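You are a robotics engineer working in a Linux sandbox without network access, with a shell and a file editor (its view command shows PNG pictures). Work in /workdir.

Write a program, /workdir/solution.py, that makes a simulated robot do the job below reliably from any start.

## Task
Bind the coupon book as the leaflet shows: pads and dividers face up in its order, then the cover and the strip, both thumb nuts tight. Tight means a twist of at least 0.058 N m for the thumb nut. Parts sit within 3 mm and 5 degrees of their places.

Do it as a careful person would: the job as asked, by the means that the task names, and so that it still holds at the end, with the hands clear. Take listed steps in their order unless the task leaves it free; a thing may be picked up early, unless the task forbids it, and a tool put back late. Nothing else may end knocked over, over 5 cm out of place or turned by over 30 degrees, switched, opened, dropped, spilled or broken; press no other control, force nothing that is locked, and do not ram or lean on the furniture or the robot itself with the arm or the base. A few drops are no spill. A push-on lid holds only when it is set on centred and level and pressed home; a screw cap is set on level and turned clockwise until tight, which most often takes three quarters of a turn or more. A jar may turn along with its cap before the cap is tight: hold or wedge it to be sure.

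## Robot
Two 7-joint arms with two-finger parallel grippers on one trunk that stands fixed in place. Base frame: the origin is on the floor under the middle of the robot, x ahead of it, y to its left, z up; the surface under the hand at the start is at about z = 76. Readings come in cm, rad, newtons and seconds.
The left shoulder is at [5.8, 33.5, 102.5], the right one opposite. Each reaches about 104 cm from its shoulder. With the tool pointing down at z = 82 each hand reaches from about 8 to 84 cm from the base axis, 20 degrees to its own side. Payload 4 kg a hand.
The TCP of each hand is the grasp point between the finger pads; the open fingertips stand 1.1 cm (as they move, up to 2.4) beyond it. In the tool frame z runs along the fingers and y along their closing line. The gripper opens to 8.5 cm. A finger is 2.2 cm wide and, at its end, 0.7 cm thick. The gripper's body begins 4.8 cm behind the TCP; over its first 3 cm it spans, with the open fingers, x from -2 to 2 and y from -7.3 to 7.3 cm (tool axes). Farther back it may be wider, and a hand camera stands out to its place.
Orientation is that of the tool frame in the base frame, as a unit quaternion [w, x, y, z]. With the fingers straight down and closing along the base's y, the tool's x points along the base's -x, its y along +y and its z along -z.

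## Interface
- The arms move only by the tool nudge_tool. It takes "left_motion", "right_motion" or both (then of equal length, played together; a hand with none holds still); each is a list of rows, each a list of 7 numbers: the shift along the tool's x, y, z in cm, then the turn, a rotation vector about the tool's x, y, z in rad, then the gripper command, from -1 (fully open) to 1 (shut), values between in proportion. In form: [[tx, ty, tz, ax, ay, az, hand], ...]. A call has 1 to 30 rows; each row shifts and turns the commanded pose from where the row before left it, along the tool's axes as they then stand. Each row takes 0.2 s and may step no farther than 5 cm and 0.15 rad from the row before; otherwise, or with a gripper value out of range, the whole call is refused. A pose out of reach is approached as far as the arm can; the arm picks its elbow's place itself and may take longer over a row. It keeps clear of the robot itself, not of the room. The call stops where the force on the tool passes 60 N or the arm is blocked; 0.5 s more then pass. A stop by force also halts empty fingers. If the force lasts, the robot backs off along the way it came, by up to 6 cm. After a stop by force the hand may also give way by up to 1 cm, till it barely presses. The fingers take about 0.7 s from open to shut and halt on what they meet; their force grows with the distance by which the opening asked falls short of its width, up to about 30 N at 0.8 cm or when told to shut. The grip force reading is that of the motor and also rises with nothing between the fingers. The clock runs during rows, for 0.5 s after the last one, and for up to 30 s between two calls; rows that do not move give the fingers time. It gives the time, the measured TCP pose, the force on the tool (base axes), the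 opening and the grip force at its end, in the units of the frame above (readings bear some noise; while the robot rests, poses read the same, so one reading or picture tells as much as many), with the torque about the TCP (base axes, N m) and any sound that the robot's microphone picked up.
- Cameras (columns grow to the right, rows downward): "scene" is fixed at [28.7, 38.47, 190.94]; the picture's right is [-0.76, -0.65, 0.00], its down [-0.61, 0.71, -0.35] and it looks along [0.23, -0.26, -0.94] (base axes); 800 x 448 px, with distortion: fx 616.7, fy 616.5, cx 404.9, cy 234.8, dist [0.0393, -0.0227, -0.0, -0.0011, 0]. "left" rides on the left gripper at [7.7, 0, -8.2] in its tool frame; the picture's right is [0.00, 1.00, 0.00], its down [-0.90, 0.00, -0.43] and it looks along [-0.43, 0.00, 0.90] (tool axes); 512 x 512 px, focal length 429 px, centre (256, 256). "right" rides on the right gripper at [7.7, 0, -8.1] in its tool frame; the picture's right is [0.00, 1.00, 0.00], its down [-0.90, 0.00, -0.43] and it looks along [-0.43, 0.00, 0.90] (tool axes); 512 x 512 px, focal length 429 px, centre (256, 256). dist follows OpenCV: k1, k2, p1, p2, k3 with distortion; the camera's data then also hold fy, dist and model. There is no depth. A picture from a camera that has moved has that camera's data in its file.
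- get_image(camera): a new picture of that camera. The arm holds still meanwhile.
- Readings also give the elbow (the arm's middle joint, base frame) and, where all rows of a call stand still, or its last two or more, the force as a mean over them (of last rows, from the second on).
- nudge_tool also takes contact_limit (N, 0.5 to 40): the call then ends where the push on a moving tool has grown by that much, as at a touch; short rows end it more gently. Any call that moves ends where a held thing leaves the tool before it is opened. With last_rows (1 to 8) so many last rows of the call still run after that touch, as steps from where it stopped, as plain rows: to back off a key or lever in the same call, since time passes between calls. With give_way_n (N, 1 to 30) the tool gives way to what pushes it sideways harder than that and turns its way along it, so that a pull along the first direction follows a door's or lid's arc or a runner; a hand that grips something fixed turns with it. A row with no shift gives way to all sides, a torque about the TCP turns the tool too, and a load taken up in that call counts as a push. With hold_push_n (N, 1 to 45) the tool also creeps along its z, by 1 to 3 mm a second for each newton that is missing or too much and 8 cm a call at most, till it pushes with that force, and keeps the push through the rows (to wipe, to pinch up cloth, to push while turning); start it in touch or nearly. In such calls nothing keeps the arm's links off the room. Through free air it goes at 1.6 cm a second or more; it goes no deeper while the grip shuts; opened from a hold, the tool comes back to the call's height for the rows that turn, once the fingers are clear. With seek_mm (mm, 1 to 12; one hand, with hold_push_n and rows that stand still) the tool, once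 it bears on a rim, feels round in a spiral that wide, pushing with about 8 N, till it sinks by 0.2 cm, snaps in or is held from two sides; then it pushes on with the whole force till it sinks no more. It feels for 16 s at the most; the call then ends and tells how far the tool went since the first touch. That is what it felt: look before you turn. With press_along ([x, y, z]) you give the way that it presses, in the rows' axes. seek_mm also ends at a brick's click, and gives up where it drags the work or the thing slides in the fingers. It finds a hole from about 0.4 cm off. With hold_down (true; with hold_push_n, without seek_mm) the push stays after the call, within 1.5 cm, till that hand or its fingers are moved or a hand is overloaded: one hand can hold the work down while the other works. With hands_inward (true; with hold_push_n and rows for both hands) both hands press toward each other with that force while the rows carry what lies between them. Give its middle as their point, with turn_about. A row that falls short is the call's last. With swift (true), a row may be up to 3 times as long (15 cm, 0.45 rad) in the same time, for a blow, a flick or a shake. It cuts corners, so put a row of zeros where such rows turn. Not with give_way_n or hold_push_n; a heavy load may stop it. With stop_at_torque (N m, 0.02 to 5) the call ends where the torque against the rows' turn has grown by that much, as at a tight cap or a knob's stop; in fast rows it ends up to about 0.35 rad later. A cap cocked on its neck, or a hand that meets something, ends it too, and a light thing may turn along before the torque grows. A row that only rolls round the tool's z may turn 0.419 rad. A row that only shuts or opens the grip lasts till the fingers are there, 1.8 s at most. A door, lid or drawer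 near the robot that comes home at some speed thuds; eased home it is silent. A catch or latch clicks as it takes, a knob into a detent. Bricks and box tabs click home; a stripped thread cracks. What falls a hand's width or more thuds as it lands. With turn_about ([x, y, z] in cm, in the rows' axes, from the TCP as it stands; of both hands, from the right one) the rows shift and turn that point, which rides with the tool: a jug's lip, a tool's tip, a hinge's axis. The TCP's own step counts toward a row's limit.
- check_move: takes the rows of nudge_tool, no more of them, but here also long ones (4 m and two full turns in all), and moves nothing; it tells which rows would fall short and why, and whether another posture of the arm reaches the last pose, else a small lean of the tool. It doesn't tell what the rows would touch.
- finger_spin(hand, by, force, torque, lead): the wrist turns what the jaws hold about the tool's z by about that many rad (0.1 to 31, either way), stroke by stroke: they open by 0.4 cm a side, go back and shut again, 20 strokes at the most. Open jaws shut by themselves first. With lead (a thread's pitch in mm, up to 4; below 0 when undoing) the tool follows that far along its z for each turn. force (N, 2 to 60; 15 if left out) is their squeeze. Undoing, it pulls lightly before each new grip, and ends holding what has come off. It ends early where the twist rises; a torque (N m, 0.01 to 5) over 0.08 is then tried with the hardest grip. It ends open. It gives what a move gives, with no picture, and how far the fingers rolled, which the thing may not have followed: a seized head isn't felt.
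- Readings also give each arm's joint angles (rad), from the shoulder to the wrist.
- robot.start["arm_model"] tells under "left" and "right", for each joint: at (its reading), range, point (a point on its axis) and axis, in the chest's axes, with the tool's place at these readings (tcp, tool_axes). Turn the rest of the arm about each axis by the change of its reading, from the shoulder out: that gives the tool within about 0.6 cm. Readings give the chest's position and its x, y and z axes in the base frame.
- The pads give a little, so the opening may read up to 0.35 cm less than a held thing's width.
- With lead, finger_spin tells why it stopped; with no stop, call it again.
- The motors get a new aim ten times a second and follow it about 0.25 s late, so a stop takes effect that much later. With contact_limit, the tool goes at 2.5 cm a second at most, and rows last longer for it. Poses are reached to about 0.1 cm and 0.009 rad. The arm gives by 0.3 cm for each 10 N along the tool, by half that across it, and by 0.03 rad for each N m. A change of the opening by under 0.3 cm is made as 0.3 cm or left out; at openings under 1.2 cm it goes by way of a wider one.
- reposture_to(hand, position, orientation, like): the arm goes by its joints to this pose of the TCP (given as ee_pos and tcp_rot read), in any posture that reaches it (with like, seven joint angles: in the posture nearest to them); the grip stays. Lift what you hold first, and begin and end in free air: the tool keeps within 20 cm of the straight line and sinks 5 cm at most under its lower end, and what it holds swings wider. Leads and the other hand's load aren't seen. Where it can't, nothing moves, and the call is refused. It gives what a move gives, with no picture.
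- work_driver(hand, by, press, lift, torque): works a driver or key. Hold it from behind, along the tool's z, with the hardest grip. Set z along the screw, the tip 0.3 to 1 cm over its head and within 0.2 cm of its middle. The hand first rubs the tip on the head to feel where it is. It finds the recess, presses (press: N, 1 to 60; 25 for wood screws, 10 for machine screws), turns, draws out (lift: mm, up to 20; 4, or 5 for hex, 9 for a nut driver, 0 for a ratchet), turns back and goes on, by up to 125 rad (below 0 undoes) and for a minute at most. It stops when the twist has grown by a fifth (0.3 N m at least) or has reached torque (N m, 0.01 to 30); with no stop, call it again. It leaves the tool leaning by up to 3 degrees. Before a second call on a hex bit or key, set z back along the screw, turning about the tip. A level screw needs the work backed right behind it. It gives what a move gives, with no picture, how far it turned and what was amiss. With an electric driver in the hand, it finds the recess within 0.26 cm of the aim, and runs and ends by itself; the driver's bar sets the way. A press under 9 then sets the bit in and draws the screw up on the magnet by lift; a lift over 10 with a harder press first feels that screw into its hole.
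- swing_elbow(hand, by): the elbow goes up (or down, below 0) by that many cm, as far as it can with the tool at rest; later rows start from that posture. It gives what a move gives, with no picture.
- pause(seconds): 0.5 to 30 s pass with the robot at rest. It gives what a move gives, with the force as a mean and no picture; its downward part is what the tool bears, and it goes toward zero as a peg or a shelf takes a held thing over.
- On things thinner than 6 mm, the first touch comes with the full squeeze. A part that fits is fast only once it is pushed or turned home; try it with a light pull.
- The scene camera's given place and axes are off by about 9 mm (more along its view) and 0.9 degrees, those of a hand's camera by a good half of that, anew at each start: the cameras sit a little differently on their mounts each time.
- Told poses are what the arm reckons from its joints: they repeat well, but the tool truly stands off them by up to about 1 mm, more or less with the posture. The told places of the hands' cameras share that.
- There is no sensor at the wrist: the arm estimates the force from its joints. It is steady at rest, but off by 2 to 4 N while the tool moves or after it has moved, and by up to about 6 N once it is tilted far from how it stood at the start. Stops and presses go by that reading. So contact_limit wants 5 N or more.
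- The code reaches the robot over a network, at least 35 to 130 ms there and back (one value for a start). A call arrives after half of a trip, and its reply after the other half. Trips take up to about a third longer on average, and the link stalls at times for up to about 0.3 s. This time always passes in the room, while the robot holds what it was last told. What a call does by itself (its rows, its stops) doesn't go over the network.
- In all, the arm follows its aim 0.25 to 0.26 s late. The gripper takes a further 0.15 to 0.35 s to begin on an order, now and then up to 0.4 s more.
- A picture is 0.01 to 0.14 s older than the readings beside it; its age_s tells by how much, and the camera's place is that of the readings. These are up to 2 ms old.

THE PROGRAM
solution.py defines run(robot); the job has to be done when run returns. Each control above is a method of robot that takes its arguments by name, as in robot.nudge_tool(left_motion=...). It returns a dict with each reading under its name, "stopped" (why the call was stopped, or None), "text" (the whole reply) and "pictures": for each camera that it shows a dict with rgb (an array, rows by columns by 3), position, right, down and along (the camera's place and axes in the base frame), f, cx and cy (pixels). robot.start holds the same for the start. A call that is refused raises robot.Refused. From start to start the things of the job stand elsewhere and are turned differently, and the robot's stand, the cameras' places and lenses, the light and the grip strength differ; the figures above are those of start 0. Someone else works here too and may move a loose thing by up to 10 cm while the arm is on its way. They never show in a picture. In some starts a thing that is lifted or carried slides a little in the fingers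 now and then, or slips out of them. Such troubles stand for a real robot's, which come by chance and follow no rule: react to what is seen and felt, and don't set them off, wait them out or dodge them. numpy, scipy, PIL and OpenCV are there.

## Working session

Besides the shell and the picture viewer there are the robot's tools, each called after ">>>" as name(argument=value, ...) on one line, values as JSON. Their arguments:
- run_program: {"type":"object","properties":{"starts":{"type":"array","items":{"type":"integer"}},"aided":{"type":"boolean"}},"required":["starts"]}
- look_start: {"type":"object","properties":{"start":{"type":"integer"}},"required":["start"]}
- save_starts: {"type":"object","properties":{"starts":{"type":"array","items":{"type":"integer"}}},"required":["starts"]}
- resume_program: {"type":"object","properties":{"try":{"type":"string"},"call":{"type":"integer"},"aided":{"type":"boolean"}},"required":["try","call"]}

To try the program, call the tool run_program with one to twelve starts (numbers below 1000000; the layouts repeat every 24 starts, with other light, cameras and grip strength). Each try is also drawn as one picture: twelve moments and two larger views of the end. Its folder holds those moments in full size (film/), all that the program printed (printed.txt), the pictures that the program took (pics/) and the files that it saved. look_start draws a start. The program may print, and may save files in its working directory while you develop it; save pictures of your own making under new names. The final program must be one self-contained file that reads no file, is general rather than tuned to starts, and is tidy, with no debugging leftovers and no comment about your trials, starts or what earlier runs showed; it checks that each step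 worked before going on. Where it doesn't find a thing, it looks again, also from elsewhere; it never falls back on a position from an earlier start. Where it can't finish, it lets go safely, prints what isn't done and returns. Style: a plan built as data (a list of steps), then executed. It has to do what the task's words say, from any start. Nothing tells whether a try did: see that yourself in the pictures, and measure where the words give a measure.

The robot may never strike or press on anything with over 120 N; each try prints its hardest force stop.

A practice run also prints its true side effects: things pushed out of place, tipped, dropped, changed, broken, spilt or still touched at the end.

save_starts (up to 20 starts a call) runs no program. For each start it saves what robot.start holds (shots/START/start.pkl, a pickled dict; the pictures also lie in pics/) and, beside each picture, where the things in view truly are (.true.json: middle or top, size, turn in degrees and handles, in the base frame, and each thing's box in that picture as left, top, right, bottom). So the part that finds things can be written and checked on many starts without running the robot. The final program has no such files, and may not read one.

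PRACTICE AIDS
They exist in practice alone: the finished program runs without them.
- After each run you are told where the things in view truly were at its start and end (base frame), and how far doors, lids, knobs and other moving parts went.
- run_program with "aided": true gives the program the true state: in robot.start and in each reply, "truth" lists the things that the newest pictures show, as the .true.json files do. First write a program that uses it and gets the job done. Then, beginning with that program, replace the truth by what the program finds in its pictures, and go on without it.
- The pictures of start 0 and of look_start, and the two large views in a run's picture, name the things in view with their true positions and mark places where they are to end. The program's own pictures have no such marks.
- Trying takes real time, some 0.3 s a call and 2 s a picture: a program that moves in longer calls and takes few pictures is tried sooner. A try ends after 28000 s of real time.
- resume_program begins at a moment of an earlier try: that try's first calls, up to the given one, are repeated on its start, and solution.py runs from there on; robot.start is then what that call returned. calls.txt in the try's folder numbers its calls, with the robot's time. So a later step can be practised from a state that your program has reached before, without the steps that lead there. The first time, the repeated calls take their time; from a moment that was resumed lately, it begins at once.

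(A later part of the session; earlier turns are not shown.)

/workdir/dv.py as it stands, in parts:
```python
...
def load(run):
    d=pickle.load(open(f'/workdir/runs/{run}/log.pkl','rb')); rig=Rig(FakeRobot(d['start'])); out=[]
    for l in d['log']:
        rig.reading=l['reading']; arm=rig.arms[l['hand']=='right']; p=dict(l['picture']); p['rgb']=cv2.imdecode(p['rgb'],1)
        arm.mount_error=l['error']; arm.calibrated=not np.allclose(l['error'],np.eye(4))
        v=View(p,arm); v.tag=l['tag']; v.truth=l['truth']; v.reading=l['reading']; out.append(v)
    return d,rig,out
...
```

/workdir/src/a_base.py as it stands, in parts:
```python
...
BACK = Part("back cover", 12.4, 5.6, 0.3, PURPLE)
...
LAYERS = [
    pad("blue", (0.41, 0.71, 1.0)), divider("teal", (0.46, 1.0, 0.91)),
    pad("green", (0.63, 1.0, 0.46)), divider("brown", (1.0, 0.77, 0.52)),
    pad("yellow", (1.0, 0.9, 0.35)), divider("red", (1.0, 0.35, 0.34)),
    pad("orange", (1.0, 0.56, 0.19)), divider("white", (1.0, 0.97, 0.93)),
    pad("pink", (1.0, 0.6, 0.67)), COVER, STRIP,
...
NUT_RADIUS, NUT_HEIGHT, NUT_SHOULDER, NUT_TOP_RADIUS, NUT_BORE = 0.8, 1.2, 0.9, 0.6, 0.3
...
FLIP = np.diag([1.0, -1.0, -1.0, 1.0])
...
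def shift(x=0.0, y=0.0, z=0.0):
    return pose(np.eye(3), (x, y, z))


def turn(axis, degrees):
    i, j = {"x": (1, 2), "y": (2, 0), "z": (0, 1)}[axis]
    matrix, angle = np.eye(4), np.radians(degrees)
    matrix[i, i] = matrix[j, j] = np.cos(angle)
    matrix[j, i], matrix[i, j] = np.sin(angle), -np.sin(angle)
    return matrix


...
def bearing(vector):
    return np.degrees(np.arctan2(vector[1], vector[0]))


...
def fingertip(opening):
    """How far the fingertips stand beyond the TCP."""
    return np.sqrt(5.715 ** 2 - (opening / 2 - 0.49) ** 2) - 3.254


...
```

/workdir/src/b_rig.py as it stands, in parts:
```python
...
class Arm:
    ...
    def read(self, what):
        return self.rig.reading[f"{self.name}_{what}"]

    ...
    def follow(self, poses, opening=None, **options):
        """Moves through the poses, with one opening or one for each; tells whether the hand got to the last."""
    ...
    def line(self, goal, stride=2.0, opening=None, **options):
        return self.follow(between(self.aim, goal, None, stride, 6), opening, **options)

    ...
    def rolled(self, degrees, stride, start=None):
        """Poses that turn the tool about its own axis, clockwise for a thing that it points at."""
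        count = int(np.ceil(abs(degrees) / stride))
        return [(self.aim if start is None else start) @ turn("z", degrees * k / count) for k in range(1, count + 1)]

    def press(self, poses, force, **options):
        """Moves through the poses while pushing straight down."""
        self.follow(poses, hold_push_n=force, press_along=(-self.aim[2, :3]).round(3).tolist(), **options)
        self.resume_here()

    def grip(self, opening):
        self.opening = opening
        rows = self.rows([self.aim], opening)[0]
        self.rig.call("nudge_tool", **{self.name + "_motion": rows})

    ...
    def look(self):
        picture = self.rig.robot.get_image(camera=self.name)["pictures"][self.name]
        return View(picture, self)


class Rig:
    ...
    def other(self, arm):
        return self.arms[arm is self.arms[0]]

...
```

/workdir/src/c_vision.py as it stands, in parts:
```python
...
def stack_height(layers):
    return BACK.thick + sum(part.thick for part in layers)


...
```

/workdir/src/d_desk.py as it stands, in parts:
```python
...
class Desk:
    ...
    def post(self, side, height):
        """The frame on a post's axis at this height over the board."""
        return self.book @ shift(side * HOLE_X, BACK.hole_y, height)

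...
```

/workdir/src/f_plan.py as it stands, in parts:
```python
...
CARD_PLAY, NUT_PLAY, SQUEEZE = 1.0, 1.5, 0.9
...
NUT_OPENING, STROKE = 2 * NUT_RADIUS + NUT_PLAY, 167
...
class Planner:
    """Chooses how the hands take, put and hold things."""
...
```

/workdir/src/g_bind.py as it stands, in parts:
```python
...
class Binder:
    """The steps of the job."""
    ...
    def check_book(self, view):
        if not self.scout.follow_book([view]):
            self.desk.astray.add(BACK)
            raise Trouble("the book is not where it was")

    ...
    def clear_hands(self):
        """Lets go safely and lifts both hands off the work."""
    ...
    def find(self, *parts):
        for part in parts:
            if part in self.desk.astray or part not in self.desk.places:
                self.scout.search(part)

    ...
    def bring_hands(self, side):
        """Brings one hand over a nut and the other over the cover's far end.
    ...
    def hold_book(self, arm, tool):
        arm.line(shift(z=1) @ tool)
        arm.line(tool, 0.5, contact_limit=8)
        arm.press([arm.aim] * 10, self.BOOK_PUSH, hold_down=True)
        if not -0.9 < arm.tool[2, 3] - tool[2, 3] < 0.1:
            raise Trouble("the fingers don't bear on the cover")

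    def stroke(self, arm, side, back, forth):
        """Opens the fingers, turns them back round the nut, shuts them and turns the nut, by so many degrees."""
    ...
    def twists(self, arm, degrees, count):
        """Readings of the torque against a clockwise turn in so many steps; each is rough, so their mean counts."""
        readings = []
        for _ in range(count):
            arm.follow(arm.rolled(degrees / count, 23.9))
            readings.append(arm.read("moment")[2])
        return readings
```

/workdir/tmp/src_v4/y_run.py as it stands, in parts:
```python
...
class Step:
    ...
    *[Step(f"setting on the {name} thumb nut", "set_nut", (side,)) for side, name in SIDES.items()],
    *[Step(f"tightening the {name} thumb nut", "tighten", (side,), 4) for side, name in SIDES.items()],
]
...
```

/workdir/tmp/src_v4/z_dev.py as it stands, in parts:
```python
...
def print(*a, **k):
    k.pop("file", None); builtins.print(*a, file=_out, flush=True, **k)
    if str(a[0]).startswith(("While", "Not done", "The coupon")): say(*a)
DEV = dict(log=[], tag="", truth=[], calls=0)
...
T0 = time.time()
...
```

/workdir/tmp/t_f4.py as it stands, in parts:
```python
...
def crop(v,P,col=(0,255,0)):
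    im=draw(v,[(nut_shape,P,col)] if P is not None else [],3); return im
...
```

```bash
cd /workdir; for d in runs/01[0-6]_start14; do echo $d $(stat -c %y $d/printed.txt | cut -c12-19) $(tail -1 $d/calls.txt); done; grep -h -E "stroke|twists" runs/030_start1/dev.txt | sed -e 's/\[.*\]//' | head -8; grep -n "real" runs/030_start1/dev.txt | head -20 | cut -c1-80 | tr '\n' ' '; echo; cat runs/015_start14/printed.txt | cut -c1-200 | tail -40; tail -25 runs/015_start14/solution.py | cut -c1-200
```

```text
runs/010_start14 00:51:08 157 232.2 s get_image
runs/011_start14 01:52:24 182 378.1 s get_image
runs/012_start14 01:58:45 187 258.0 s get_image
runs/013_start14 02:15:15 176 257.9 s get_image
runs/014_start14 04:14:45 205 601.3 s get_image
runs/015_start14 05:55:10 463 550.6 s nudge_tool
runs/016_start14 10:45:43 1018 1054.1 s nudge_tool
98:    ok = _perform(binder, step); print("   real %.0f s" % (time.time() - t0)) 114:    if time.time() - T0 > DEV.get("limit", 6600): raise RuntimeError("out of 116:RuntimeError: out of real time 142:    if time.time() - T0 > DEV.get("limit", 6600): raise RuntimeError("out of 144:RuntimeError: out of real time 
0 [ 0.    0.24  0.14 -0.07  0.16 -0.06 -0.02  0.14  0.18  0.12  0.04  0.19  0.2   0.06  0.11  0.03 -0.06  0.2 ] mean 0.089 28.7 [46.31, 44.89, 84.42] 1.075 None [-1.3, -1.7, 9.1] 281.4 []
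   TRUTH [('thumb nut', [46.3, 44.9, 82.1], -117.0, 0, [81.5, 82.8]), ('back cover', [44.5, 40.9, 79.3], -90.0, 0, [76.6, 82.0])]
1 [ 0.18 -0.01  0.13  0.15 -0.13  0.31  0.08 -0.01  0.24  0.05  0.17  0.02  0.1   0.2   0.17  0.12  0.11  0.13] mean 0.112 29.3 [46.28, 44.88, 84.39] 1.169 None [-0.8, -0.6, 10.3] 304.6 []
   TRUTH [('thumb nut', [46.2, 45.0, 82.1], -15.0, 0, [81.5, 82.7]), ('back cover', [44.4, 41.0, 79.3], -90.0, 0, [76.6, 82.0])]
2 [ 0.08  0.12  0.08  0.07  0.04  0.02 -0.1   0.11 -0.07  0.28 -0.02 -0.08  0.05  0.08  0.11  0.09  0.15  0.27] mean 0.071 28.5 [46.25, 44.93, 84.42] 1.161 None [-0.3, 0.0, 9.2] 327.9 []
   TRUTH [('thumb nut', [46.2, 44.9, 82.0], 89.0, 0, [81.4, 82.7]), ('back cover', [44.4, 40.9, 79.3], -90.0, 0, [76.6, 82.0])]
3 [ 0.22  0.19  0.07  0.25  0.06  0.16  0.03 -0.07  0.04  0.01  0.1  -0.03  0.05  0.09  0.02  0.23  0.17  0.  ] mean 0.088 28.7 [46.27, 44.9, 84.45] 1.161 None [0.8, 0.1, 9.4] 351.0 []
   TRUTH [('thumb nut', [46.2, 45.0, 82.0], -168.0, 0, [81.3, 82.6]), ('back cover', [44.4, 40.9, 79.3], -90.0, 0, [76.6, 82.0])]
4 [ 0.11 -0.21 -0.01  0.09 -0.04 -0.06  0.02 -0.02  0.1  -0.11  0.16  0.04  0.03  0.07 -0.02  0.11  0.03  0.06] mean 0.019 28.9 [46.31, 44.91, 84.4] 1.154 None [-0.6, -1.2, 9.8] 373.6 []
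   TRUTH [('thumb nut', [46.3, 44.9, 81.9], -68.0, 0, [81.3, 82.5]), ('back cover', [44.5, 40.9, 79.3], -90.0, 0, [76.6, 82.0])]
5 [ 0.12  0.11  0.09  0.19  0.09  0.19 -0.12  0.15  0.13 -0.01  0.02 -0.08  0.07  0.22 -0.05  0.1   0.17  0.27] mean 0.092 29.0 [46.29, 44.9, 84.38] 1.157 None [0.0, -1.6, 10.1] 396.3 []
   TRUTH [('thumb nut', [46.2, 44.9, 81.9], 37.0, 0, [81.2, 82.5]), ('back cover', [44.4, 40.9, 79.3], -90.0, 0, [76.6, 82.0])]
6 [ 0.1   0.05  0.02  0.19  0.2  -0.07  0.09  0.05  0.03  0.26 -0.09  0.07  0.14 -0.15  0.13  0.17 -0.01  0.12] mean 0.072 28.5 [46.27, 44.91, 84.4] 1.157 None [0.1, -0.9, 10.3] 418.6 []
   TRUTH [('thumb nut', [46.2, 44.9, 81.8], 139.0, 0, [81.2, 82.4]), ('back cover', [44.4, 40.9, 79.3], -90.0, 0, [76.6, 82.0])]
7 [ 0.12  0.18 -0.07 -0.06  0.24  0.14  0.1  -0.01 -0.04  0.12 -0.01  0.12  0.03  0.06 -0.02  0.03  0.28  0.03] mean 0.069 19.0 [46.3, 45.0, 84.76] 1.15 None [0.8, 0.0, 9.6] 440.3 []
   TRUTH [('thumb nut', [46.3, 44.9, 81.7], -114.0, 0, [81.1, 82.4]), ('back cover', [44.5, 40.9, 79.3], -90.0, 0, [76.6, 82.0])]
8 [ 0.07  0.25  0.11  0.14  0.22  0.13  0.08  0.14 -0.09 -0.03  0.06  0.01  0.06  0.13  0.11 -0.03  0.03  0.06] mean 0.081 23.5 [46.46, 45.05, 84.79] 1.166 None [0.5, -0.3, 10.0] 462.3 []
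   TRUTH [('thumb nut', [46.3, 44.9, 81.7], 62.0, 0, [81.1, 82.3]), ('back cover', [44.5, 40.9, 79.3], -90.0, 0, [76.6, 82.0])]
9 [ 0.06  0.18  0.05  0.13  0.06  0.   -0.08  0.29 -0.02  0.05 -0.14  0.09  0.07  0.12  0.16  0.21  0.   -0.08] mean 0.064 23.5 [46.51, 45.05, 84.79] 1.04 None [0.5, 0.0, 10.0] 483.4 []
   TRUTH [('thumb nut', [46.3, 44.9, 81.7], 41.0, 0, [81.1, 82.3]), ('back cover', [44.5, 40.9, 79.3], -90.0, 0, [76.6, 82.0])]
10 [-0.05  0.13  0.14  0.18 -0.02  0.08  0.18 -0.02  0.07  0.07  0.04 -0.01  0.14  0.11 -0.02 -0.02  0.01  0.06] mean 0.059 23.6 [46.51, 45.03, 84.83] 0.967 None [0.6, 0.2, 10.2] 504.4 []
   TRUTH [('thumb nut', [46.3, 44.9, 81.7], 38.0, 0, [81.1, 82.3]), ('back cover', [44.5, 40.9, 79.3], -91.0, 0, [76.6, 82.0])]
11 [ 0.01  0.06  0.27  0.09  0.04  0.    0.   -0.02  0.11  0.03  0.06  0.08  0.29 -0.05  0.06 -0.04  0.09  0.24] mean 0.073 0.0 [46.5, 45.01, 84.82] 0.942 None [0.4, 0.0, 10.2] 525.4 []
   TRUTH [('thumb nut', [46.3, 44.9, 81.7], 38.0, 0, [81.1, 82.3]), ('back cover', [44.5, 40.9, 79.3], -91.0, 0, [76.6, 82.0])]
12 [-0.05  0.07  0.03  0.19  0.14  0.11  0.06  0.13  0.16 -0.14  0.13  0.14 -0.01 -0.11  0.13  0.   -0.04  0.09] mean 0.057 0.0 [46.46, 45.05, 84.81] 0.942 None [0.3, 0.2, 10.5] 545.5 []
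   TRUTH [('thumb nut', [46.3, 44.9, 81.7], 38.0, 0, [81.1, 82.3]), ('back cover', [44.5, 40.9, 79.3], -91.0, 0, [76.6, 82.0])]
    def pic(s,h,tag=''):
        r=s.r.get_image(camera=h)
        s.log.append((tag,h,r,s.last)); pickle.dump(s.log,open('log.pkl','wb'))
        s.truth={t['name']:t for t in r.get('truth',[])}
        return r
def frame(yaw_deg):
    a=np.radians(yaw_deg); return np.array([[np.cos(a),-np.sin(a),0],[np.sin(a),np.cos(a),0],[0,0,1]])
def tool(B,az,tilt=0,roll=0):
    """camera side (tool x) toward azimuth az in the board frame; tilt leans the wrist toward the camera side"""
    R=frame(az)@np.diag([1,-1,-1.])
    return B@R@Rot.from_euler('x',roll,degrees=True).as_matrix()@Rot.from_euler('y',-tilt,degrees=True).as_matrix()
def tr(x,h,tag):
    r=x.pic(h,tag); print('   TRUTH',[(t['name'],t['centre'],t['yaw'],t['tilt'],t['foot_top_z']) for t in r['truth'] if ('nut' in t['name'] and t['centre'][2]>79) or 'back' in t['name']])
def run(robot):
    x=X(robot); h='left'; g=1.0; go=G(2.4); D=[]
    def nd(rows,**k): x.last=robot.nudge_tool(left_motion=rows,**k); return x.last
    nd([[0]*6+[go]]); nd([[0,0,0,0,0,-.19,go]]*10)
    for k in range(13):
        gg=g if k<11 else go
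        nd([[0]*6+[gg]]); m=[]
        for i in range(18):
            L=nd([[0,0,.08*.25/6.283*(k<10),0,0,.25,gg]]); m.append(L['left_moment'][2]); D.append((k,i,L['left_moment'],L['left_wrist_force'],L['left_joint angles'],L['left_ee_pos'],L['left_tcp_rot']
        print(k,np.round(m,2),'mean %.3f'%np.mean(m),L['left_grip_force'],L['left_ee_pos'],L['left_joint angles'][6],L['stopped'],L['right_wrist_force'],L['time_s'],[l for l in L['text'].split('\n') i
        nd([[0]*6+[go]]); tr(x,h,'st'); nd([[0,0,0,0,0,-.375,go]]*12)
    pickle.dump(D,open('D.pkl','wb'))
```

```bash
cd /workdir; cat runs/016_start14/printed.txt | cut -c1-220 | tail -40; tail -22 runs/016_start14/solution.py | cut -c1-200; sed -n '185,205p' runs/014_start14/calls.txt | tr '\n' ';'
```

```text
move l [46.3  44.93 83.81] err [0.   0.01 0.06] rot [0. 0. 0.] F [-1.6, 1.0, -0.3] M [-0.09, -0.06, 0.19] w 2.4 0.0 stop None q [ 0.53  1.1   1.54  1.93 -1.13  1.38 -2.32]  t 552.7
0 0 mean 0.104 sd 0.113 29.2 [46.27, 44.98, 83.81] -1.738 None 573.3 []
   TRUTH [('thumb nut', [46.3, 44.8, 81.7], 2.0, 0, [81.1, 82.3]), ('back cover', [44.5, 40.9, 79.3], -91.0, 0, [76.6, 82.0])]
0 1 mean 0.077 sd 0.077 28.8 [46.3, 44.97, 83.81] -1.182 None 592.9 []
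   TRUTH [('thumb nut', [46.3, 44.7, 81.7], -32.0, 0, [81.1, 82.3]), ('back cover', [44.5, 40.8, 79.3], -91.0, 0, [76.6, 82.1])]
0 2 mean 0.092 sd 0.098 28.9 [46.35, 45.04, 83.81] -0.635 None 612.6 []
   TRUTH [('thumb nut', [46.3, 44.7, 81.7], -66.0, 0, [81.1, 82.3]), ('back cover', [44.4, 40.8, 79.3], -91.0, 0, [76.6, 82.1])]
0 3 mean 0.123 sd 0.102 28.3 [46.38, 45.04, 83.8] -0.101 None 632.4 []
   TRUTH [('thumb nut', [46.2, 44.8, 81.7], -99.0, 0, [81.1, 82.3]), ('back cover', [44.4, 40.8, 79.3], -91.0, 0, [76.6, 82.1])]
0 4 mean 0.131 sd 0.114 28.9 [46.32, 45.0, 83.79] 0.414 None 651.9 []
   TRUTH [('thumb nut', [46.1, 44.8, 81.7], -132.0, 0, [81.0, 82.3]), ('back cover', [44.3, 40.8, 79.3], -90.0, 0, [76.6, 82.1])]
0 5 mean 0.175 sd 0.082 28.7 [46.3, 44.97, 83.77] 0.923 None 671.5 []
   TRUTH [('thumb nut', [46.1, 44.9, 81.7], -167.0, 0, [81.0, 82.3]), ('back cover', [44.3, 40.9, 79.3], -90.0, 0, [76.6, 82.0])]
0 6 mean 0.136 sd 0.093 28.3 [46.31, 44.91, 83.76] 1.419 None 691.0 []
   TRUTH [('thumb nut', [46.2, 44.9, 81.7], 159.0, 0, [81.0, 82.3]), ('back cover', [44.3, 40.9, 79.3], -91.0, 0, [76.6, 82.0])]
1 0 mean 0.152 sd 0.089 29.1 [46.23, 44.95, 83.77] -1.747 None 718.5 []
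   TRUTH [('thumb nut', [46.3, 44.8, 81.7], 158.0, 0, [81.0, 82.3]), ('back cover', [44.4, 40.9, 79.3], -92.0, 0, [76.6, 82.0])]
1 1 mean 0.178 sd 0.073 28.7 [46.36, 45.03, 83.78] -1.18 None 738.1 []
   TRUTH [('thumb nut', [46.7, 44.5, 81.7], 156.0, 0, [81.0, 82.3]), ('back cover', [44.6, 40.6, 79.3], -94.0, 0, [76.6, 82.1])]
1 2 mean 0.250 sd 0.082 28.6 [46.34, 45.08, 83.79] -0.637 None 757.6 []
   TRUTH [('thumb nut', [46.4, 44.5, 81.7], 157.0, 0, [81.0, 82.3]), ('back cover', [44.4, 40.6, 79.3], -93.0, 0, [76.6, 82.1])]
1 3 mean 0.267 sd 0.072 28.7 [46.36, 44.93, 83.79] -0.099 None 777.3 []
   TRUTH [('thumb nut', [46.2, 44.6, 81.7], 158.0, 0, [81.0, 82.3]), ('back cover', [44.3, 40.7, 79.3], -92.0, 0, [76.6, 82.0])]
1 4 mean 0.216 sd 0.088 28.8 [46.31, 44.88, 83.78] 0.421 None 796.7 []
   TRUTH [('thumb nut', [46.2, 44.7, 81.7], 158.0, 0, [81.0, 82.3]), ('back cover', [44.3, 40.8, 79.3], -92.0, 0, [76.6, 82.0])]
1 5 mean 0.177 sd 0.088 29.2 [46.28, 44.88, 83.8] 0.925 None 816.2 []
   TRUTH [('thumb nut', [46.2, 44.7, 81.7], 158.0, 0, [81.0, 82.3]), ('back cover', [44.3, 40.8, 79.3], -92.0, 0, [76.6, 82.0])]
1 6 mean 0.212 sd 0.102 28.5 [46.27, 44.89, 83.79] 1.417 None 835.7 []
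   TRUTH [('thumb nut', [46.4, 44.6, 81.7], 157.0, 0, [81.0, 82.3]), ('back cover', [44.4, 40.7, 79.3], -93.0, 0, [76.6, 82.0])]
open mean 0.063 sd 0.083
open mean 0.093 sd 0.102
[46.27, 44.82, 86.89]
0.004 0.36 [46.25, 44.87, 86.8]
0.006 0.54 [46.24, 44.84, 87.7]
0.014 1.26 [46.25, 44.86, 88.65]
0.016 1.44 [46.26, 44.85, 90.47]
single 0.004 0.24 [46.25, 44.86, 90.46]
single 0.014 0.84 [46.24, 44.84, 90.96]
def tr(x,h,tag):
    r=x.pic(h,tag); print('   TRUTH',[(t['name'],t['centre'],t['yaw'],t['tilt'],t['foot_top_z']) for t in r['truth'] if ('nut' in t['name'] and t['centre'][2]>79) or 'back' in t['name']])
def run(robot):
    x=X(robot); h='left'; g=1.0; go=G(2.4); D=[]
    def nd(rows,**k): x.last=robot.nudge_tool(left_motion=rows,**k); return x.last
    nd([[0]*6+[go]]); x.grip[h]=go
    p,R=x.pose(h); x.move(h,[46.3,44.92,83.75],R,step=.3)
    for k in range(2):
        nd([[0]*6+[g]])
        for j in range(7):
            m=[nd([[0,0,0,0,0,.025,g]])['left_moment'][2] for i in range(25)]; L=x.last
            print(k,j,'mean %.3f sd %.3f'%(np.mean(m),np.std(m)),L['left_grip_force'],L['left_ee_pos'],L['left_joint angles'][6],L['stopped'],L['time_s'],[l for l in L['text'].split('\n') if 'sound' i
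        nd([[0]*6+[go]]); nd([[0,0,0,0,0,-.175,go]]*25)
    for j in range(2):
        m=[nd([[0,0,0,0,0,.025,go]])['left_moment'][2] for i in range(25)];print('open mean %.3f sd %.3f'%(np.mean(m),np.std(m)))
    print(nd([[0,0,-3,0,0,0,go]])['left_ee_pos'])
    for d in (.004,.006,.014,.016):
        for k in range(3): L=nd([[0,0,-d,0,0,0,go]]*30)
        print(d,d*90,L['left_ee_pos'])
    for d in (.004,.014):
        for k in range(60): L=nd([[0,0,-d,0,0,0,go]])
        print('single',d,d*60,L['left_ee_pos'])
185 388.3 s finger_spin;186 388.3 s get_image;187 412.2 s finger_spin;188 412.3 s get_image;189 436.0 s finger_spin;190 436.1 s get_image;191 459.5 s finger_spin;192 459.6 s get_image;193 483.9 s finger_spin;194 484.0 s get_image;195 501.0 s finger_spin;196 501.1 s get_image;197 525.0 s finger_spin;198 525.1 s get_image;199 550.8 s finger_spin;200 550.8 s get_image;201 577.4 s finger_spin;202 577.5 s get_image;203 601.1 s finger_spin;204 601.2 s get_image;205 601.3 s get_image;
```

```bash
cd /workdir; cat > tmp/t_turns.py <<'E'
import pickle, numpy as np, sys, glob
for s in [5,0,4,19,21,22,9,13,18,16,8]:
    d=pickle.load(open(f'runs/031_start{s}/log.pkl','rb'))
    seq={-1:[],1:[]}
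    for i,e in enumerate(d['log']):
        b=[t for t in e['truth'] if 'back' in t['name']]
        if not b: continue
        b=b[0]; a=np.radians(b['yaw']); ex=np.array([np.cos(a),np.sin(a)])
        for t in e['truth']:
            if 'nut' in t['name'] and 81.4<t['centre'][2]<82.4:
                x=(np.array(t['centre'][:2])-b['centre'][:2])@ex
                if abs(abs(x)-4)<0.5:
                    item=(round((t['yaw']-b['yaw'])%360),t['centre'][2],t['foot_top_z'][0],t['foot_top_z'][1])
                    q=seq[int(np.sign(x))]
                    if not q or abs(q[-1][0]-item[0])>2 or q[-1][1:]!=item[1:]: q.append(item)
    for side,q in seq.items():
        pre=[x for x in q if x[1]>82.05]; post=[x for x in q if x[1]<81.9]
        print(s,side,'cw',(pre[-1][0]-post[-1][0])%360 if pre and post else None,q[-6:])
E
python tmp/t_turns.py
```

```text
5 -1 cw 276 [(293, 82.2, 81.6, 82.8), (16, 81.7, 81.1, 82.3), (16, 81.7, 81.0, 82.3), (17, 81.7, 81.1, 82.3)]
5 1 cw 352 [(353, 82.2, 81.6, 82.8), (1, 81.7, 81.1, 82.3)]
0 -1 cw 275 [(306, 82.2, 81.6, 82.8), (30, 81.7, 81.1, 82.3), (31, 81.7, 81.0, 82.3), (31, 81.7, 81.1, 82.3)]
0 1 cw 283 [(98, 82.2, 81.6, 82.8), (175, 81.7, 81.1, 82.3)]
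4 -1 cw 266 [(188, 82.2, 81.6, 82.8), (279, 81.7, 81.1, 82.3), (281, 81.7, 81.0, 82.3), (282, 81.7, 81.1, 82.3)]
4 1 cw 336 [(13, 82.2, 81.6, 82.8), (37, 81.7, 81.1, 82.3)]
19 -1 cw 5 [(1, 82.2, 81.6, 82.8), (355, 81.7, 81.1, 82.3), (356, 81.6, 81.0, 82.3), (356, 81.7, 81.1, 82.3)]
19 1 cw 356 [(45, 82.2, 81.6, 82.8), (49, 81.7, 81.1, 82.3)]
21 -1 cw 262 [(72, 82.2, 81.6, 82.8), (169, 81.7, 81.1, 82.3), (169, 81.7, 81.0, 82.3), (170, 81.7, 81.1, 82.3)]
21 1 cw 278 [(32, 82.2, 81.6, 82.8), (114, 81.7, 81.1, 82.3)]
22 -1 cw 293 [(276, 82.2, 81.6, 82.8), (344, 81.7, 81.1, 82.3), (344, 81.7, 81.0, 82.3), (343, 81.7, 81.1, 82.3)]
22 1 cw 150 [(235, 82.2, 81.6, 82.8), (85, 81.7, 81.1, 82.3)]
9 -1 cw 287 [(211, 82.2, 81.6, 82.8), (284, 81.7, 81.1, 82.3), (284, 81.7, 81.0, 82.3), (284, 81.7, 81.1, 82.3)]
9 1 cw 170 [(147, 82.2, 81.6, 82.8), (337, 81.7, 81.1, 82.3)]
13 -1 cw 284 [(199, 82.2, 81.6, 82.8), (274, 81.7, 81.1, 82.3), (274, 81.7, 81.0, 82.3), (274, 81.7, 81.1, 82.3), (274, 81.7, 81.0, 82.3), (275, 81.7, 81.1, 82.3)]
13 1 cw 174 [(227, 82.2, 81.6, 82.8), (53, 81.7, 81.1, 82.3), (53, 81.6, 81.0, 82.2), (53, 81.7, 81.1, 82.3)]
18 -1 cw 251 [(85, 81.7, 81.0, 82.3), (85, 81.7, 81.1, 82.3), (85, 81.7, 81.0, 82.3), (85, 81.7, 81.1, 82.3), (85, 81.7, 81.0, 82.3), (85, 81.7, 81.1, 82.3)]
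18 1 cw 131 [(28, 82.2, 81.6, 82.8), (257, 81.7, 81.1, 82.3)]
16 -1 cw 268 [(90, 81.7, 81.0, 82.3), (91, 81.7, 81.1, 82.3), (91, 81.7, 81.0, 82.3), (91, 81.7, 81.1, 82.3), (91, 81.7, 81.0, 82.3), (90, 81.7, 81.1, 82.3)]
16 1 cw 178 [(48, 82.2, 81.6, 82.8), (230, 81.7, 81.1, 82.3), (230, 81.6, 81.0, 82.2), (230, 81.7, 81.1, 82.3)]
8 -1 cw 280 [(196, 82.2, 81.6, 82.8), (276, 81.7, 81.1, 82.3), (276, 81.7, 81.0, 82.3), (276, 81.7, 81.1, 82.3), (275, 81.7, 81.0, 82.3), (276, 81.7, 81.1, 82.3)]
8 1 cw 151 [(24, 82.2, 81.6, 82.8), (233, 81.7, 81.1, 82.3)]
```

```bash
cd /workdir; python -c "
from PIL import Image
im=Image.open('runs/031_start16/film.png'); print(im.size)
w,h=im.size; im.crop((0,int(h*0.55),w,h)).save('tmp/a.png')"; ls runs/031_start16/film | head -20; grep -n "SQUEEZE\b.*=\|NUT_OPENING.*=\|STROKE.*=" src/*.py | head
```

```text
(1280, 1000)
00_0s.png
01_41s.png
02_97s.png
03_142s.png
04_204s.png
05_286s.png
06_358s.png
07_496s.png
08_693s.png
09_907s.png
10_1006s.png
11_1132s.png
src/f_plan.py:7:CARD_PLAY, NUT_PLAY, SQUEEZE = 1.0, 1.5, 0.9
src/f_plan.py:9:NUT_OPENING, STROKE = 2 * NUT_RADIUS + NUT_PLAY, 167
src/g_bind.py:389:                there = self.pilot.go(self.rig.other(arm), shift(z=4) @ press, 0) and self.pilot.go(arm, above, NUT_OPENING, alone=False)
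```

View /workdir/tmp/a.png

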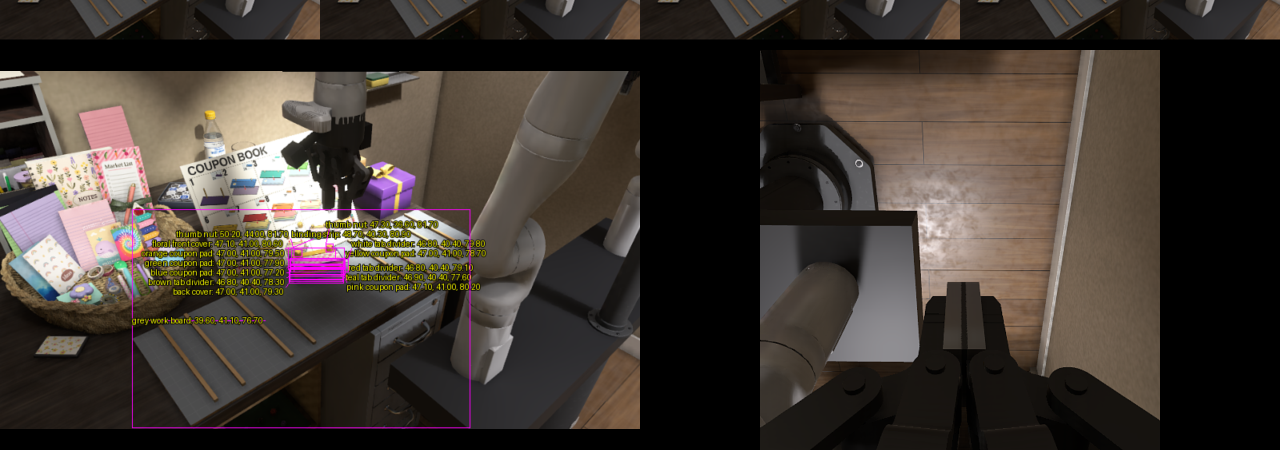

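```bash
cd /workdir; cat > tmp/t_m.py <<'E'
import pickle, numpy as np
for run in ('014','016'):
    L=pickle.load(open(f'runs/{run}_start14/log.pkl','rb'))
    for tag,h,r,last in L[:8]:
        print(run,[k for k in r if 'moment' in k or k=='time_s'], r.get('time_s'), r.get('left_moment'), last['time_s'], last['left_moment'], r.get('left_wrist_force'), last['left_wrist_force'])
E
python tmp/t_m.py | cut -c1-200; grep -l "pause" runs/0[01]*/solution.py | head; ls runs | head -30 | tr '\n' ' '; cut -c1-200 runs/013_start14/printed.txt | tail -22; tail -14 runs/013_start14/solution.py | cut -c1-220
```

```text
014 [] None None 261.0 [0.0, 0.11, 0.0] None [-0.6, 0.2, -0.5]
014 [] None None 283.2 [0.07, -0.11, 0.02] None [-1.4, -0.3, -0.2]
014 [] None None 315.5 [0.11, -0.09, 0.0] None [-1.0, -0.3, -0.7]
014 [] None None 336.8 [0.06, -0.06, 0.06] None [-1.6, -0.3, -0.4]
014 [] None None 363.1 [-0.19, 0.18, 0.02] None [-0.4, 0.1, -0.3]
014 [] None None 388.3 [0.38, 0.08, -0.05] None [-0.9, -0.9, -0.8]
014 [] None None 412.2 [0.02, -0.1, 0.0] None [-0.2, 0.3, 1.3]
014 [] None None 436.0 [0.08, 0.35, 0.1] None [-0.2, 0.5, 0.0]
016 [] None None 573.3 [0.02, 0.04, 0.13] None [0.2, 0.8, -0.2]
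016 [] None None 592.9 [-0.25, 0.03, 0.1] None [-0.3, 4.9, -0.9]
016 [] None None 612.6 [-0.05, 0.2, 0.02] None [1.5, 2.0, -0.1]
016 [] None None 632.4 [-0.01, -0.11, 0.3] None [0.8, 3.5, -0.7]
016 [] None None 651.9 [-0.06, -0.16, 0.08] None [0.7, 2.6, -0.4]
016 [] None None 671.5 [-0.21, 0.05, 0.05] None [0.1, 0.4, -0.4]
016 [] None None 691.0 [-0.22, 0.01, 0.17] None [0.0, 1.6, -0.4]
016 [] None None 718.5 [0.12, 0.14, 0.13] None [-0.4, -0.1, -0.1]
runs/005_start9/solution.py
runs/014_start14/solution.py
runs/017_start0/solution.py
runs/017_start1/solution.py
runs/017_start10/solution.py
runs/017_start11/solution.py
runs/017_start13/solution.py
runs/017_start16/solution.py
runs/017_start18/solution.py
runs/017_start2/solution.py
003_start8 004_start8 005_start9 006_start9 007_start9 008_start9 009_start9 010_start14 011_start14 012_start14 013_start14 014_start14 015_start14 016_start14 017_start0 017_start1 017_start10 017_start11 017_start13 017_start16 017_start18 017_start2 017_start27 017_start3 017_start6 017_start8 018_start1 018_start10 018_start18 018_start2 repost [34.34, 20.63, 95.33] F [-0.8, -0.6, 0.2] M [0.14, -0.1, 0.0] w 0.0 15.8 q7 1.285 yaw 150.5 None ['time_s: 254.1']
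move r [42.38 34.71 84.45] err [0.    0.044 0.074] rot [-0.04  0.08 -0.1 ] F [0.1, -1.4, -1.3] M [0.16, -0.25, 0.29] w 0.0 16.0 stop None q [ 1.16  0.9   0.13  1.54  0.25 -0.18  1.23]  t 256.7
hold [42.37, 34.71, 83.15] F [-0.3, 0.7, 0.6] M [-0.03, -0.29, 0.11] w 0.0 15.7 q7 1.229 yaw 150.5 None ['time_s: 257.9', "right joints allow a turn about the tool's z of: [6.283, -4.189]"]
   TRUTH [('thumb nut', [46.2, 44.9, 82.2], 141.0, 0, [81.6, 82.8]), ('back cover', [44.4, 40.9, 79.3], -90.0, 0, [76.6, 82.0])]
Traceback (most recent call last):
  File "solution.py", line 62, in run
    x.last=robot.finger_spin(hand=h,by=by,force=15,lead=1,torque=tq); rp(x,h,f'spin {by} {tq}'); tr(x,h,'spin')
           ~~~~~~~~~~~~~~~~~^^^^^^^^^^^^^^^^^^^^^^^^^^^^^^^^^^^^^^^^
Refused: the controller broke the call off; the robot may have moved
    L=x.last; print(what,L[h+'_ee_pos'],'F',L[h+'_wrist_force'],'M',L[h+'_moment'],'w',L[h+'_width'],L[h+'_grip_force'],'q7',L[h+'_joint angles'][6],'yaw',round(np.degrees(np.arctan2(*x.pose(h)[1][1::-1,0])),1),L['stoppe
def run(robot):
    x=X(robot); h='left'; g=G(.8); go=G(2.4)
    a=np.radians(50); d=np.array([.49,.87,0]); z=d*np.sin(a)-[0,0,np.cos(a)]; z/=np.linalg.norm(z)
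    xx=np.array([.87,-.49,0]); xx/=np.linalg.norm(xx); xx=-xx; R=np.c_[xx,np.cross(z,xx),z]
    q=Rot.from_matrix(R).as_quat()[[3,0,1,2]]
    P=np.array([43.3,36.3,81.3+.5])-z*2.45
    x.last=robot.nudge_tool(right_motion=[[0]*6+[1]]); x.grip['right']=1
    x.last=robot.reposture_to(hand='right',position=list(P+[-8,-14,12]),orientation=list(q)); rp(x,'right','repost')
    x.move('right',P+[0,0,1],R,step=2)
    x.last=robot.nudge_tool(right_motion=[[0]*6+[1]]*3,hold_push_n=10,hold_down=True,press_along=list(R.T@[0,0,-1])); rp(x,'right','hold'); tr(x,h,'hold')
    for by,tq in [(15,.03),(8,.02),(8,.03),(3,.045),(3,.06),(3,.075),(3,.1),(3,.13),(3,.17),(3,.22),(3,.3),(3,.45)]:
        x.last=robot.finger_spin(hand=h,by=by,force=15,lead=1,torque=tq); rp(x,h,f'spin {by} {tq}'); tr(x,h,'spin')
    robot.get_image(camera='scene')
```

```bash
cd /workdir; cat > tmp/t_m.py <<'E'
import pickle, numpy as np
d=pickle.load(open('runs/031_start16/log.pkl','rb'))
for e in d['log'][14:34]:
    r=e['reading']; print(r['time_s'], r['right_ee_pos'], r['right_moment'], r['right_wrist_force'], '|', r['left_ee_pos'], r['left_moment'])
D=pickle.load(open('runs/015_start14/D.pkl','rb'))
m=np.array([x[2] for x in D]); m=m-m.mean(0)
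print([round(np.mean(m[1:,k]*m[:-1,k])/np.mean(m[:,k]**2),2) for k in range(3)], m.std(0))
F=np.array([x[3] for x in D]); X=np.c_[F-F.mean(0),m[:,:2]]
c=np.linalg.lstsq(X,m[:,2],rcond=None)[0]; print(c,(m[:,2]-X@c).std())
E
python tmp/t_m.py | cut -c1-200
```

```text
104.1 [46.94, 35.89, 84.91] [-0.31, 0.09, 0.02] [0.2, 1.5, 0.6] | [25.89, 53.5, 109.49] [-0.28, 0.2, 0.04]
117.0 [26.29, -53.36, 109.33] [-0.16, 0.26, 0.03] [1.3, 0.6, -0.4] | [40.09, 23.12, 87.18] [-0.1, 0.1, -0.07]
125.9 [26.29, -53.37, 109.32] [-0.09, 0.3, 0.1] [1.1, 0.9, -0.2] | [40.48, 38.45, 85.3] [0.08, -0.07, 0.09]
131.5 [26.29, -53.36, 109.33] [-0.1, 0.32, 0.11] [1.2, 0.9, -0.3] | [44.5, 40.97, 83.01] [-0.18, 0.11, 0.2]
136.6 [26.29, -53.36, 109.33] [-0.11, 0.3, 0.13] [1.2, 1.0, -0.2] | [44.6, 40.88, 87.07] [-0.1, -0.12, 0.0]
138.9 [26.29, -53.37, 109.33] [-0.07, 0.12, 0.03] [-0.2, 0.1, -0.1] | [39.92, 59.04, 87.16] [0.18, 0.07, 0.0]
146.9 [26.29, -53.36, 109.33] [-0.06, -0.05, 0.07] [-0.8, 0.1, -0.1] | [40.41, 38.58, 85.32] [-0.48, 0.11, -0.02]
152.4 [26.29, -53.37, 109.33] [-0.06, -0.07, 0.08] [-0.9, 0.1, -0.2] | [44.56, 41.05, 82.93] [-0.01, -0.01, 0.11]
157.8 [26.29, -53.37, 109.33] [-0.01, -0.16, 0.08] [-1.1, 0.1, 0.1] | [44.56, 41.09, 87.69] [-0.23, 0.16, 0.03]
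166.7 [26.29, -53.37, 109.33] [-0.26, 0.02, 0.06] [-0.3, 1.6, -0.5] | [48.23, 69.06, 86.78] [0.04, -0.04, -0.03]
178.0 [26.29, -53.36, 109.33] [-0.14, 0.01, -0.03] [-0.9, 1.0, -0.1] | [40.45, 33.71, 85.23] [-0.29, 0.26, -0.08]
183.5 [26.29, -53.36, 109.33] [-0.11, -0.02, -0.04] [-1.0, 1.0, -0.1] | [44.56, 36.2, 82.99] [0.11, 0.13, 0.08]
188.8 [26.29, -53.36, 109.33] [-0.1, -0.02, -0.03] [-1.3, 0.9, -0.1] | [44.18, 34.59, 88.04] [0.07, -0.22, -0.06]
199.4 [26.29, -53.37, 109.33] [-0.11, -0.04, -0.03] [-0.6, 0.2, -0.2] | [47.86, 6.54, 86.94] [-0.08, -0.13, -0.01]
210.0 [26.28, -53.37, 109.33] [-0.21, 0.0, -0.1] [0.2, 1.1, -0.1] | [40.31, 43.46, 85.2] [0.03, 0.02, 0.02]
215.8 [26.29, -53.37, 109.33] [-0.25, -0.02, -0.1] [-0.3, 1.3, 0.0] | [44.45, 41.06, 82.81] [0.07, 0.04, 0.03]
220.5 [26.29, -53.36, 109.32] [-0.27, 0.1, -0.05] [-0.1, 1.3, 0.2] | [43.76, 41.06, 88.71] [0.0, 0.14, -0.06]
224.8 [26.29, -53.36, 109.33] [-0.03, 0.12, 0.04] [0.8, -0.1, -0.2] | [40.26, 6.62, 87.14] [-0.15, 0.01, -0.07]
234.4 [26.29, -53.37, 109.33] [-0.02, 0.13, 0.04] [1.2, 0.3, -1.0] | [40.59, 43.51, 85.4] [-0.28, 0.23, 0.1]
240.2 [26.29, -53.37, 109.33] [-0.24, 0.11, -0.01] [1.3, 0.9, -0.7] | [44.53, 40.95, 83.0] [0.15, 0.13, 0.05]
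[np.float64(0.16), np.float64(0.02), np.float64(-0.08)] [0.12930636 0.12737515 0.09766027]
[ 0.00941307 -0.00463892  0.00199536 -0.03372989  0.00095668] 0.0972009316740932
```

```bash
cd /workdir; cat mk.sh; grep -n "def stack_height" -A4 src/*.py; cat > tmp/x_bare.py <<'E'

import os
rng = np.random.default_rng(int.from_bytes(os.urandom(4), "little"))
SIDE, Binder.BOOK_PUSH = (1 if rng.random() < 0.7 else -1), int(rng.choice([18, 30]))
FULL = stack_height(LAYERS)
def wrench_pose(self, arm, side, winding):
    position = self.desk.post(side, FULL + 0.25 + fingertip(2 * NUT_RADIUS))[:3, 3]
    return shift(*position) @ turn("z", bearing(position - arm.shoulder) + winding) @ FLIP
Planner.wrench_pose = wrench_pose
def state(arm):
    DEV["truth"] = arm.rig.robot.get_image(camera=arm.name).get("truth", [])
    b = [t for t in DEV["truth"] if "back" in t["name"]]; n = [t for t in DEV["truth"] if "nut" in t["name"] and t["centre"][2] > 78]
    return "rel %d z %s book %s %s" % ((n[0]["yaw"] - b[0]["yaw"]) % 360, n[0]["centre"][2], b[0]["centre"][:2], b[0]["yaw"]) if b and n else str(b + n)
def tighten(self, side):
    desk = self.desk
    self.find(BACK)
    arm, press, (first, last) = self.bring_hands(side)
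    holder = self.rig.other(arm)
    self.hold_book(holder, desk.book @ press)
    self.check_book(self.pilot.look(arm))
    wrench = self.planner.wrench_pose(arm, side, last)
    arm.line(shift(z=2.5) @ wrench)
    arm.line(wrench, 0.5, contact_limit=8)
    print("X variant", side, self.BOOK_PUSH, arm.name, press[:3, 3], "tilt %.0f" % np.degrees(np.arccos(-press[2, 2])), state(arm))
    span, extra, shut = first - last, 0, 2 * NUT_RADIUS - SQUEEZE
    M = lambda: arm.read("moment")[2]
    for k in range(19):
        if time.time() - T0 > DEV["limit"]: break
        forth = span - (40 if k >= 17 else 6 if k >= 12 else 0)
        self.stroke(arm, side, span, forth); out = [M()]
        if k >= 12:
            arm.follow(arm.rolled(3, 1)); out.append(M())
            arm.grip(NUT_OPENING); out.append(M())
            arm.follow([arm.aim] + arm.rolled(3, 1), shut); out.append(M())
            if k >= 17:
                closed = self.twists(arm, 17, 12); out.append(M())
            arm.grip(NUT_OPENING); out.append(M())
            if k >= 17: print("X   small steps %.3f idle %.3f" % (np.mean(closed), np.mean(self.twists(arm, 17, 12))))
        print("X", k, out, state(arm), "t", self.rig.reading["time_s"], "real %.0f" % (time.time() - T0))
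    self.clear_hands(); print("X end", state(arm))
Binder.tighten = tighten
PLAN = PLAN[:2] + [Step("nut", "set_nut", (SIDE,), 4), Step("tightening", "tighten", (SIDE,), 1)]
DEV["limit"] = 1700
E
./mk.sh tmp/x_bare.py
```

```text
#!/bin/sh
# mk.sh [extra]: final build without argument, dev build with one
cd /workdir
if [ -z "$1" ]; then cat src/[a-y]_*.py > solution.py; else cat src/[a-y]_*.py src/z_dev.py "$@" > solution.py; fi
python -m py_compile solution.py && wc -l solution.py
src/c_vision.py:160:def stack_height(layers):
src/c_vision.py-161-    return BACK.thick + sum(part.thick for part in layers)
src/c_vision.py-162-
src/c_vision.py-163-
src/c_vision.py-164-def behind(edges, centre, radius, eye):
2337 solution.py
```

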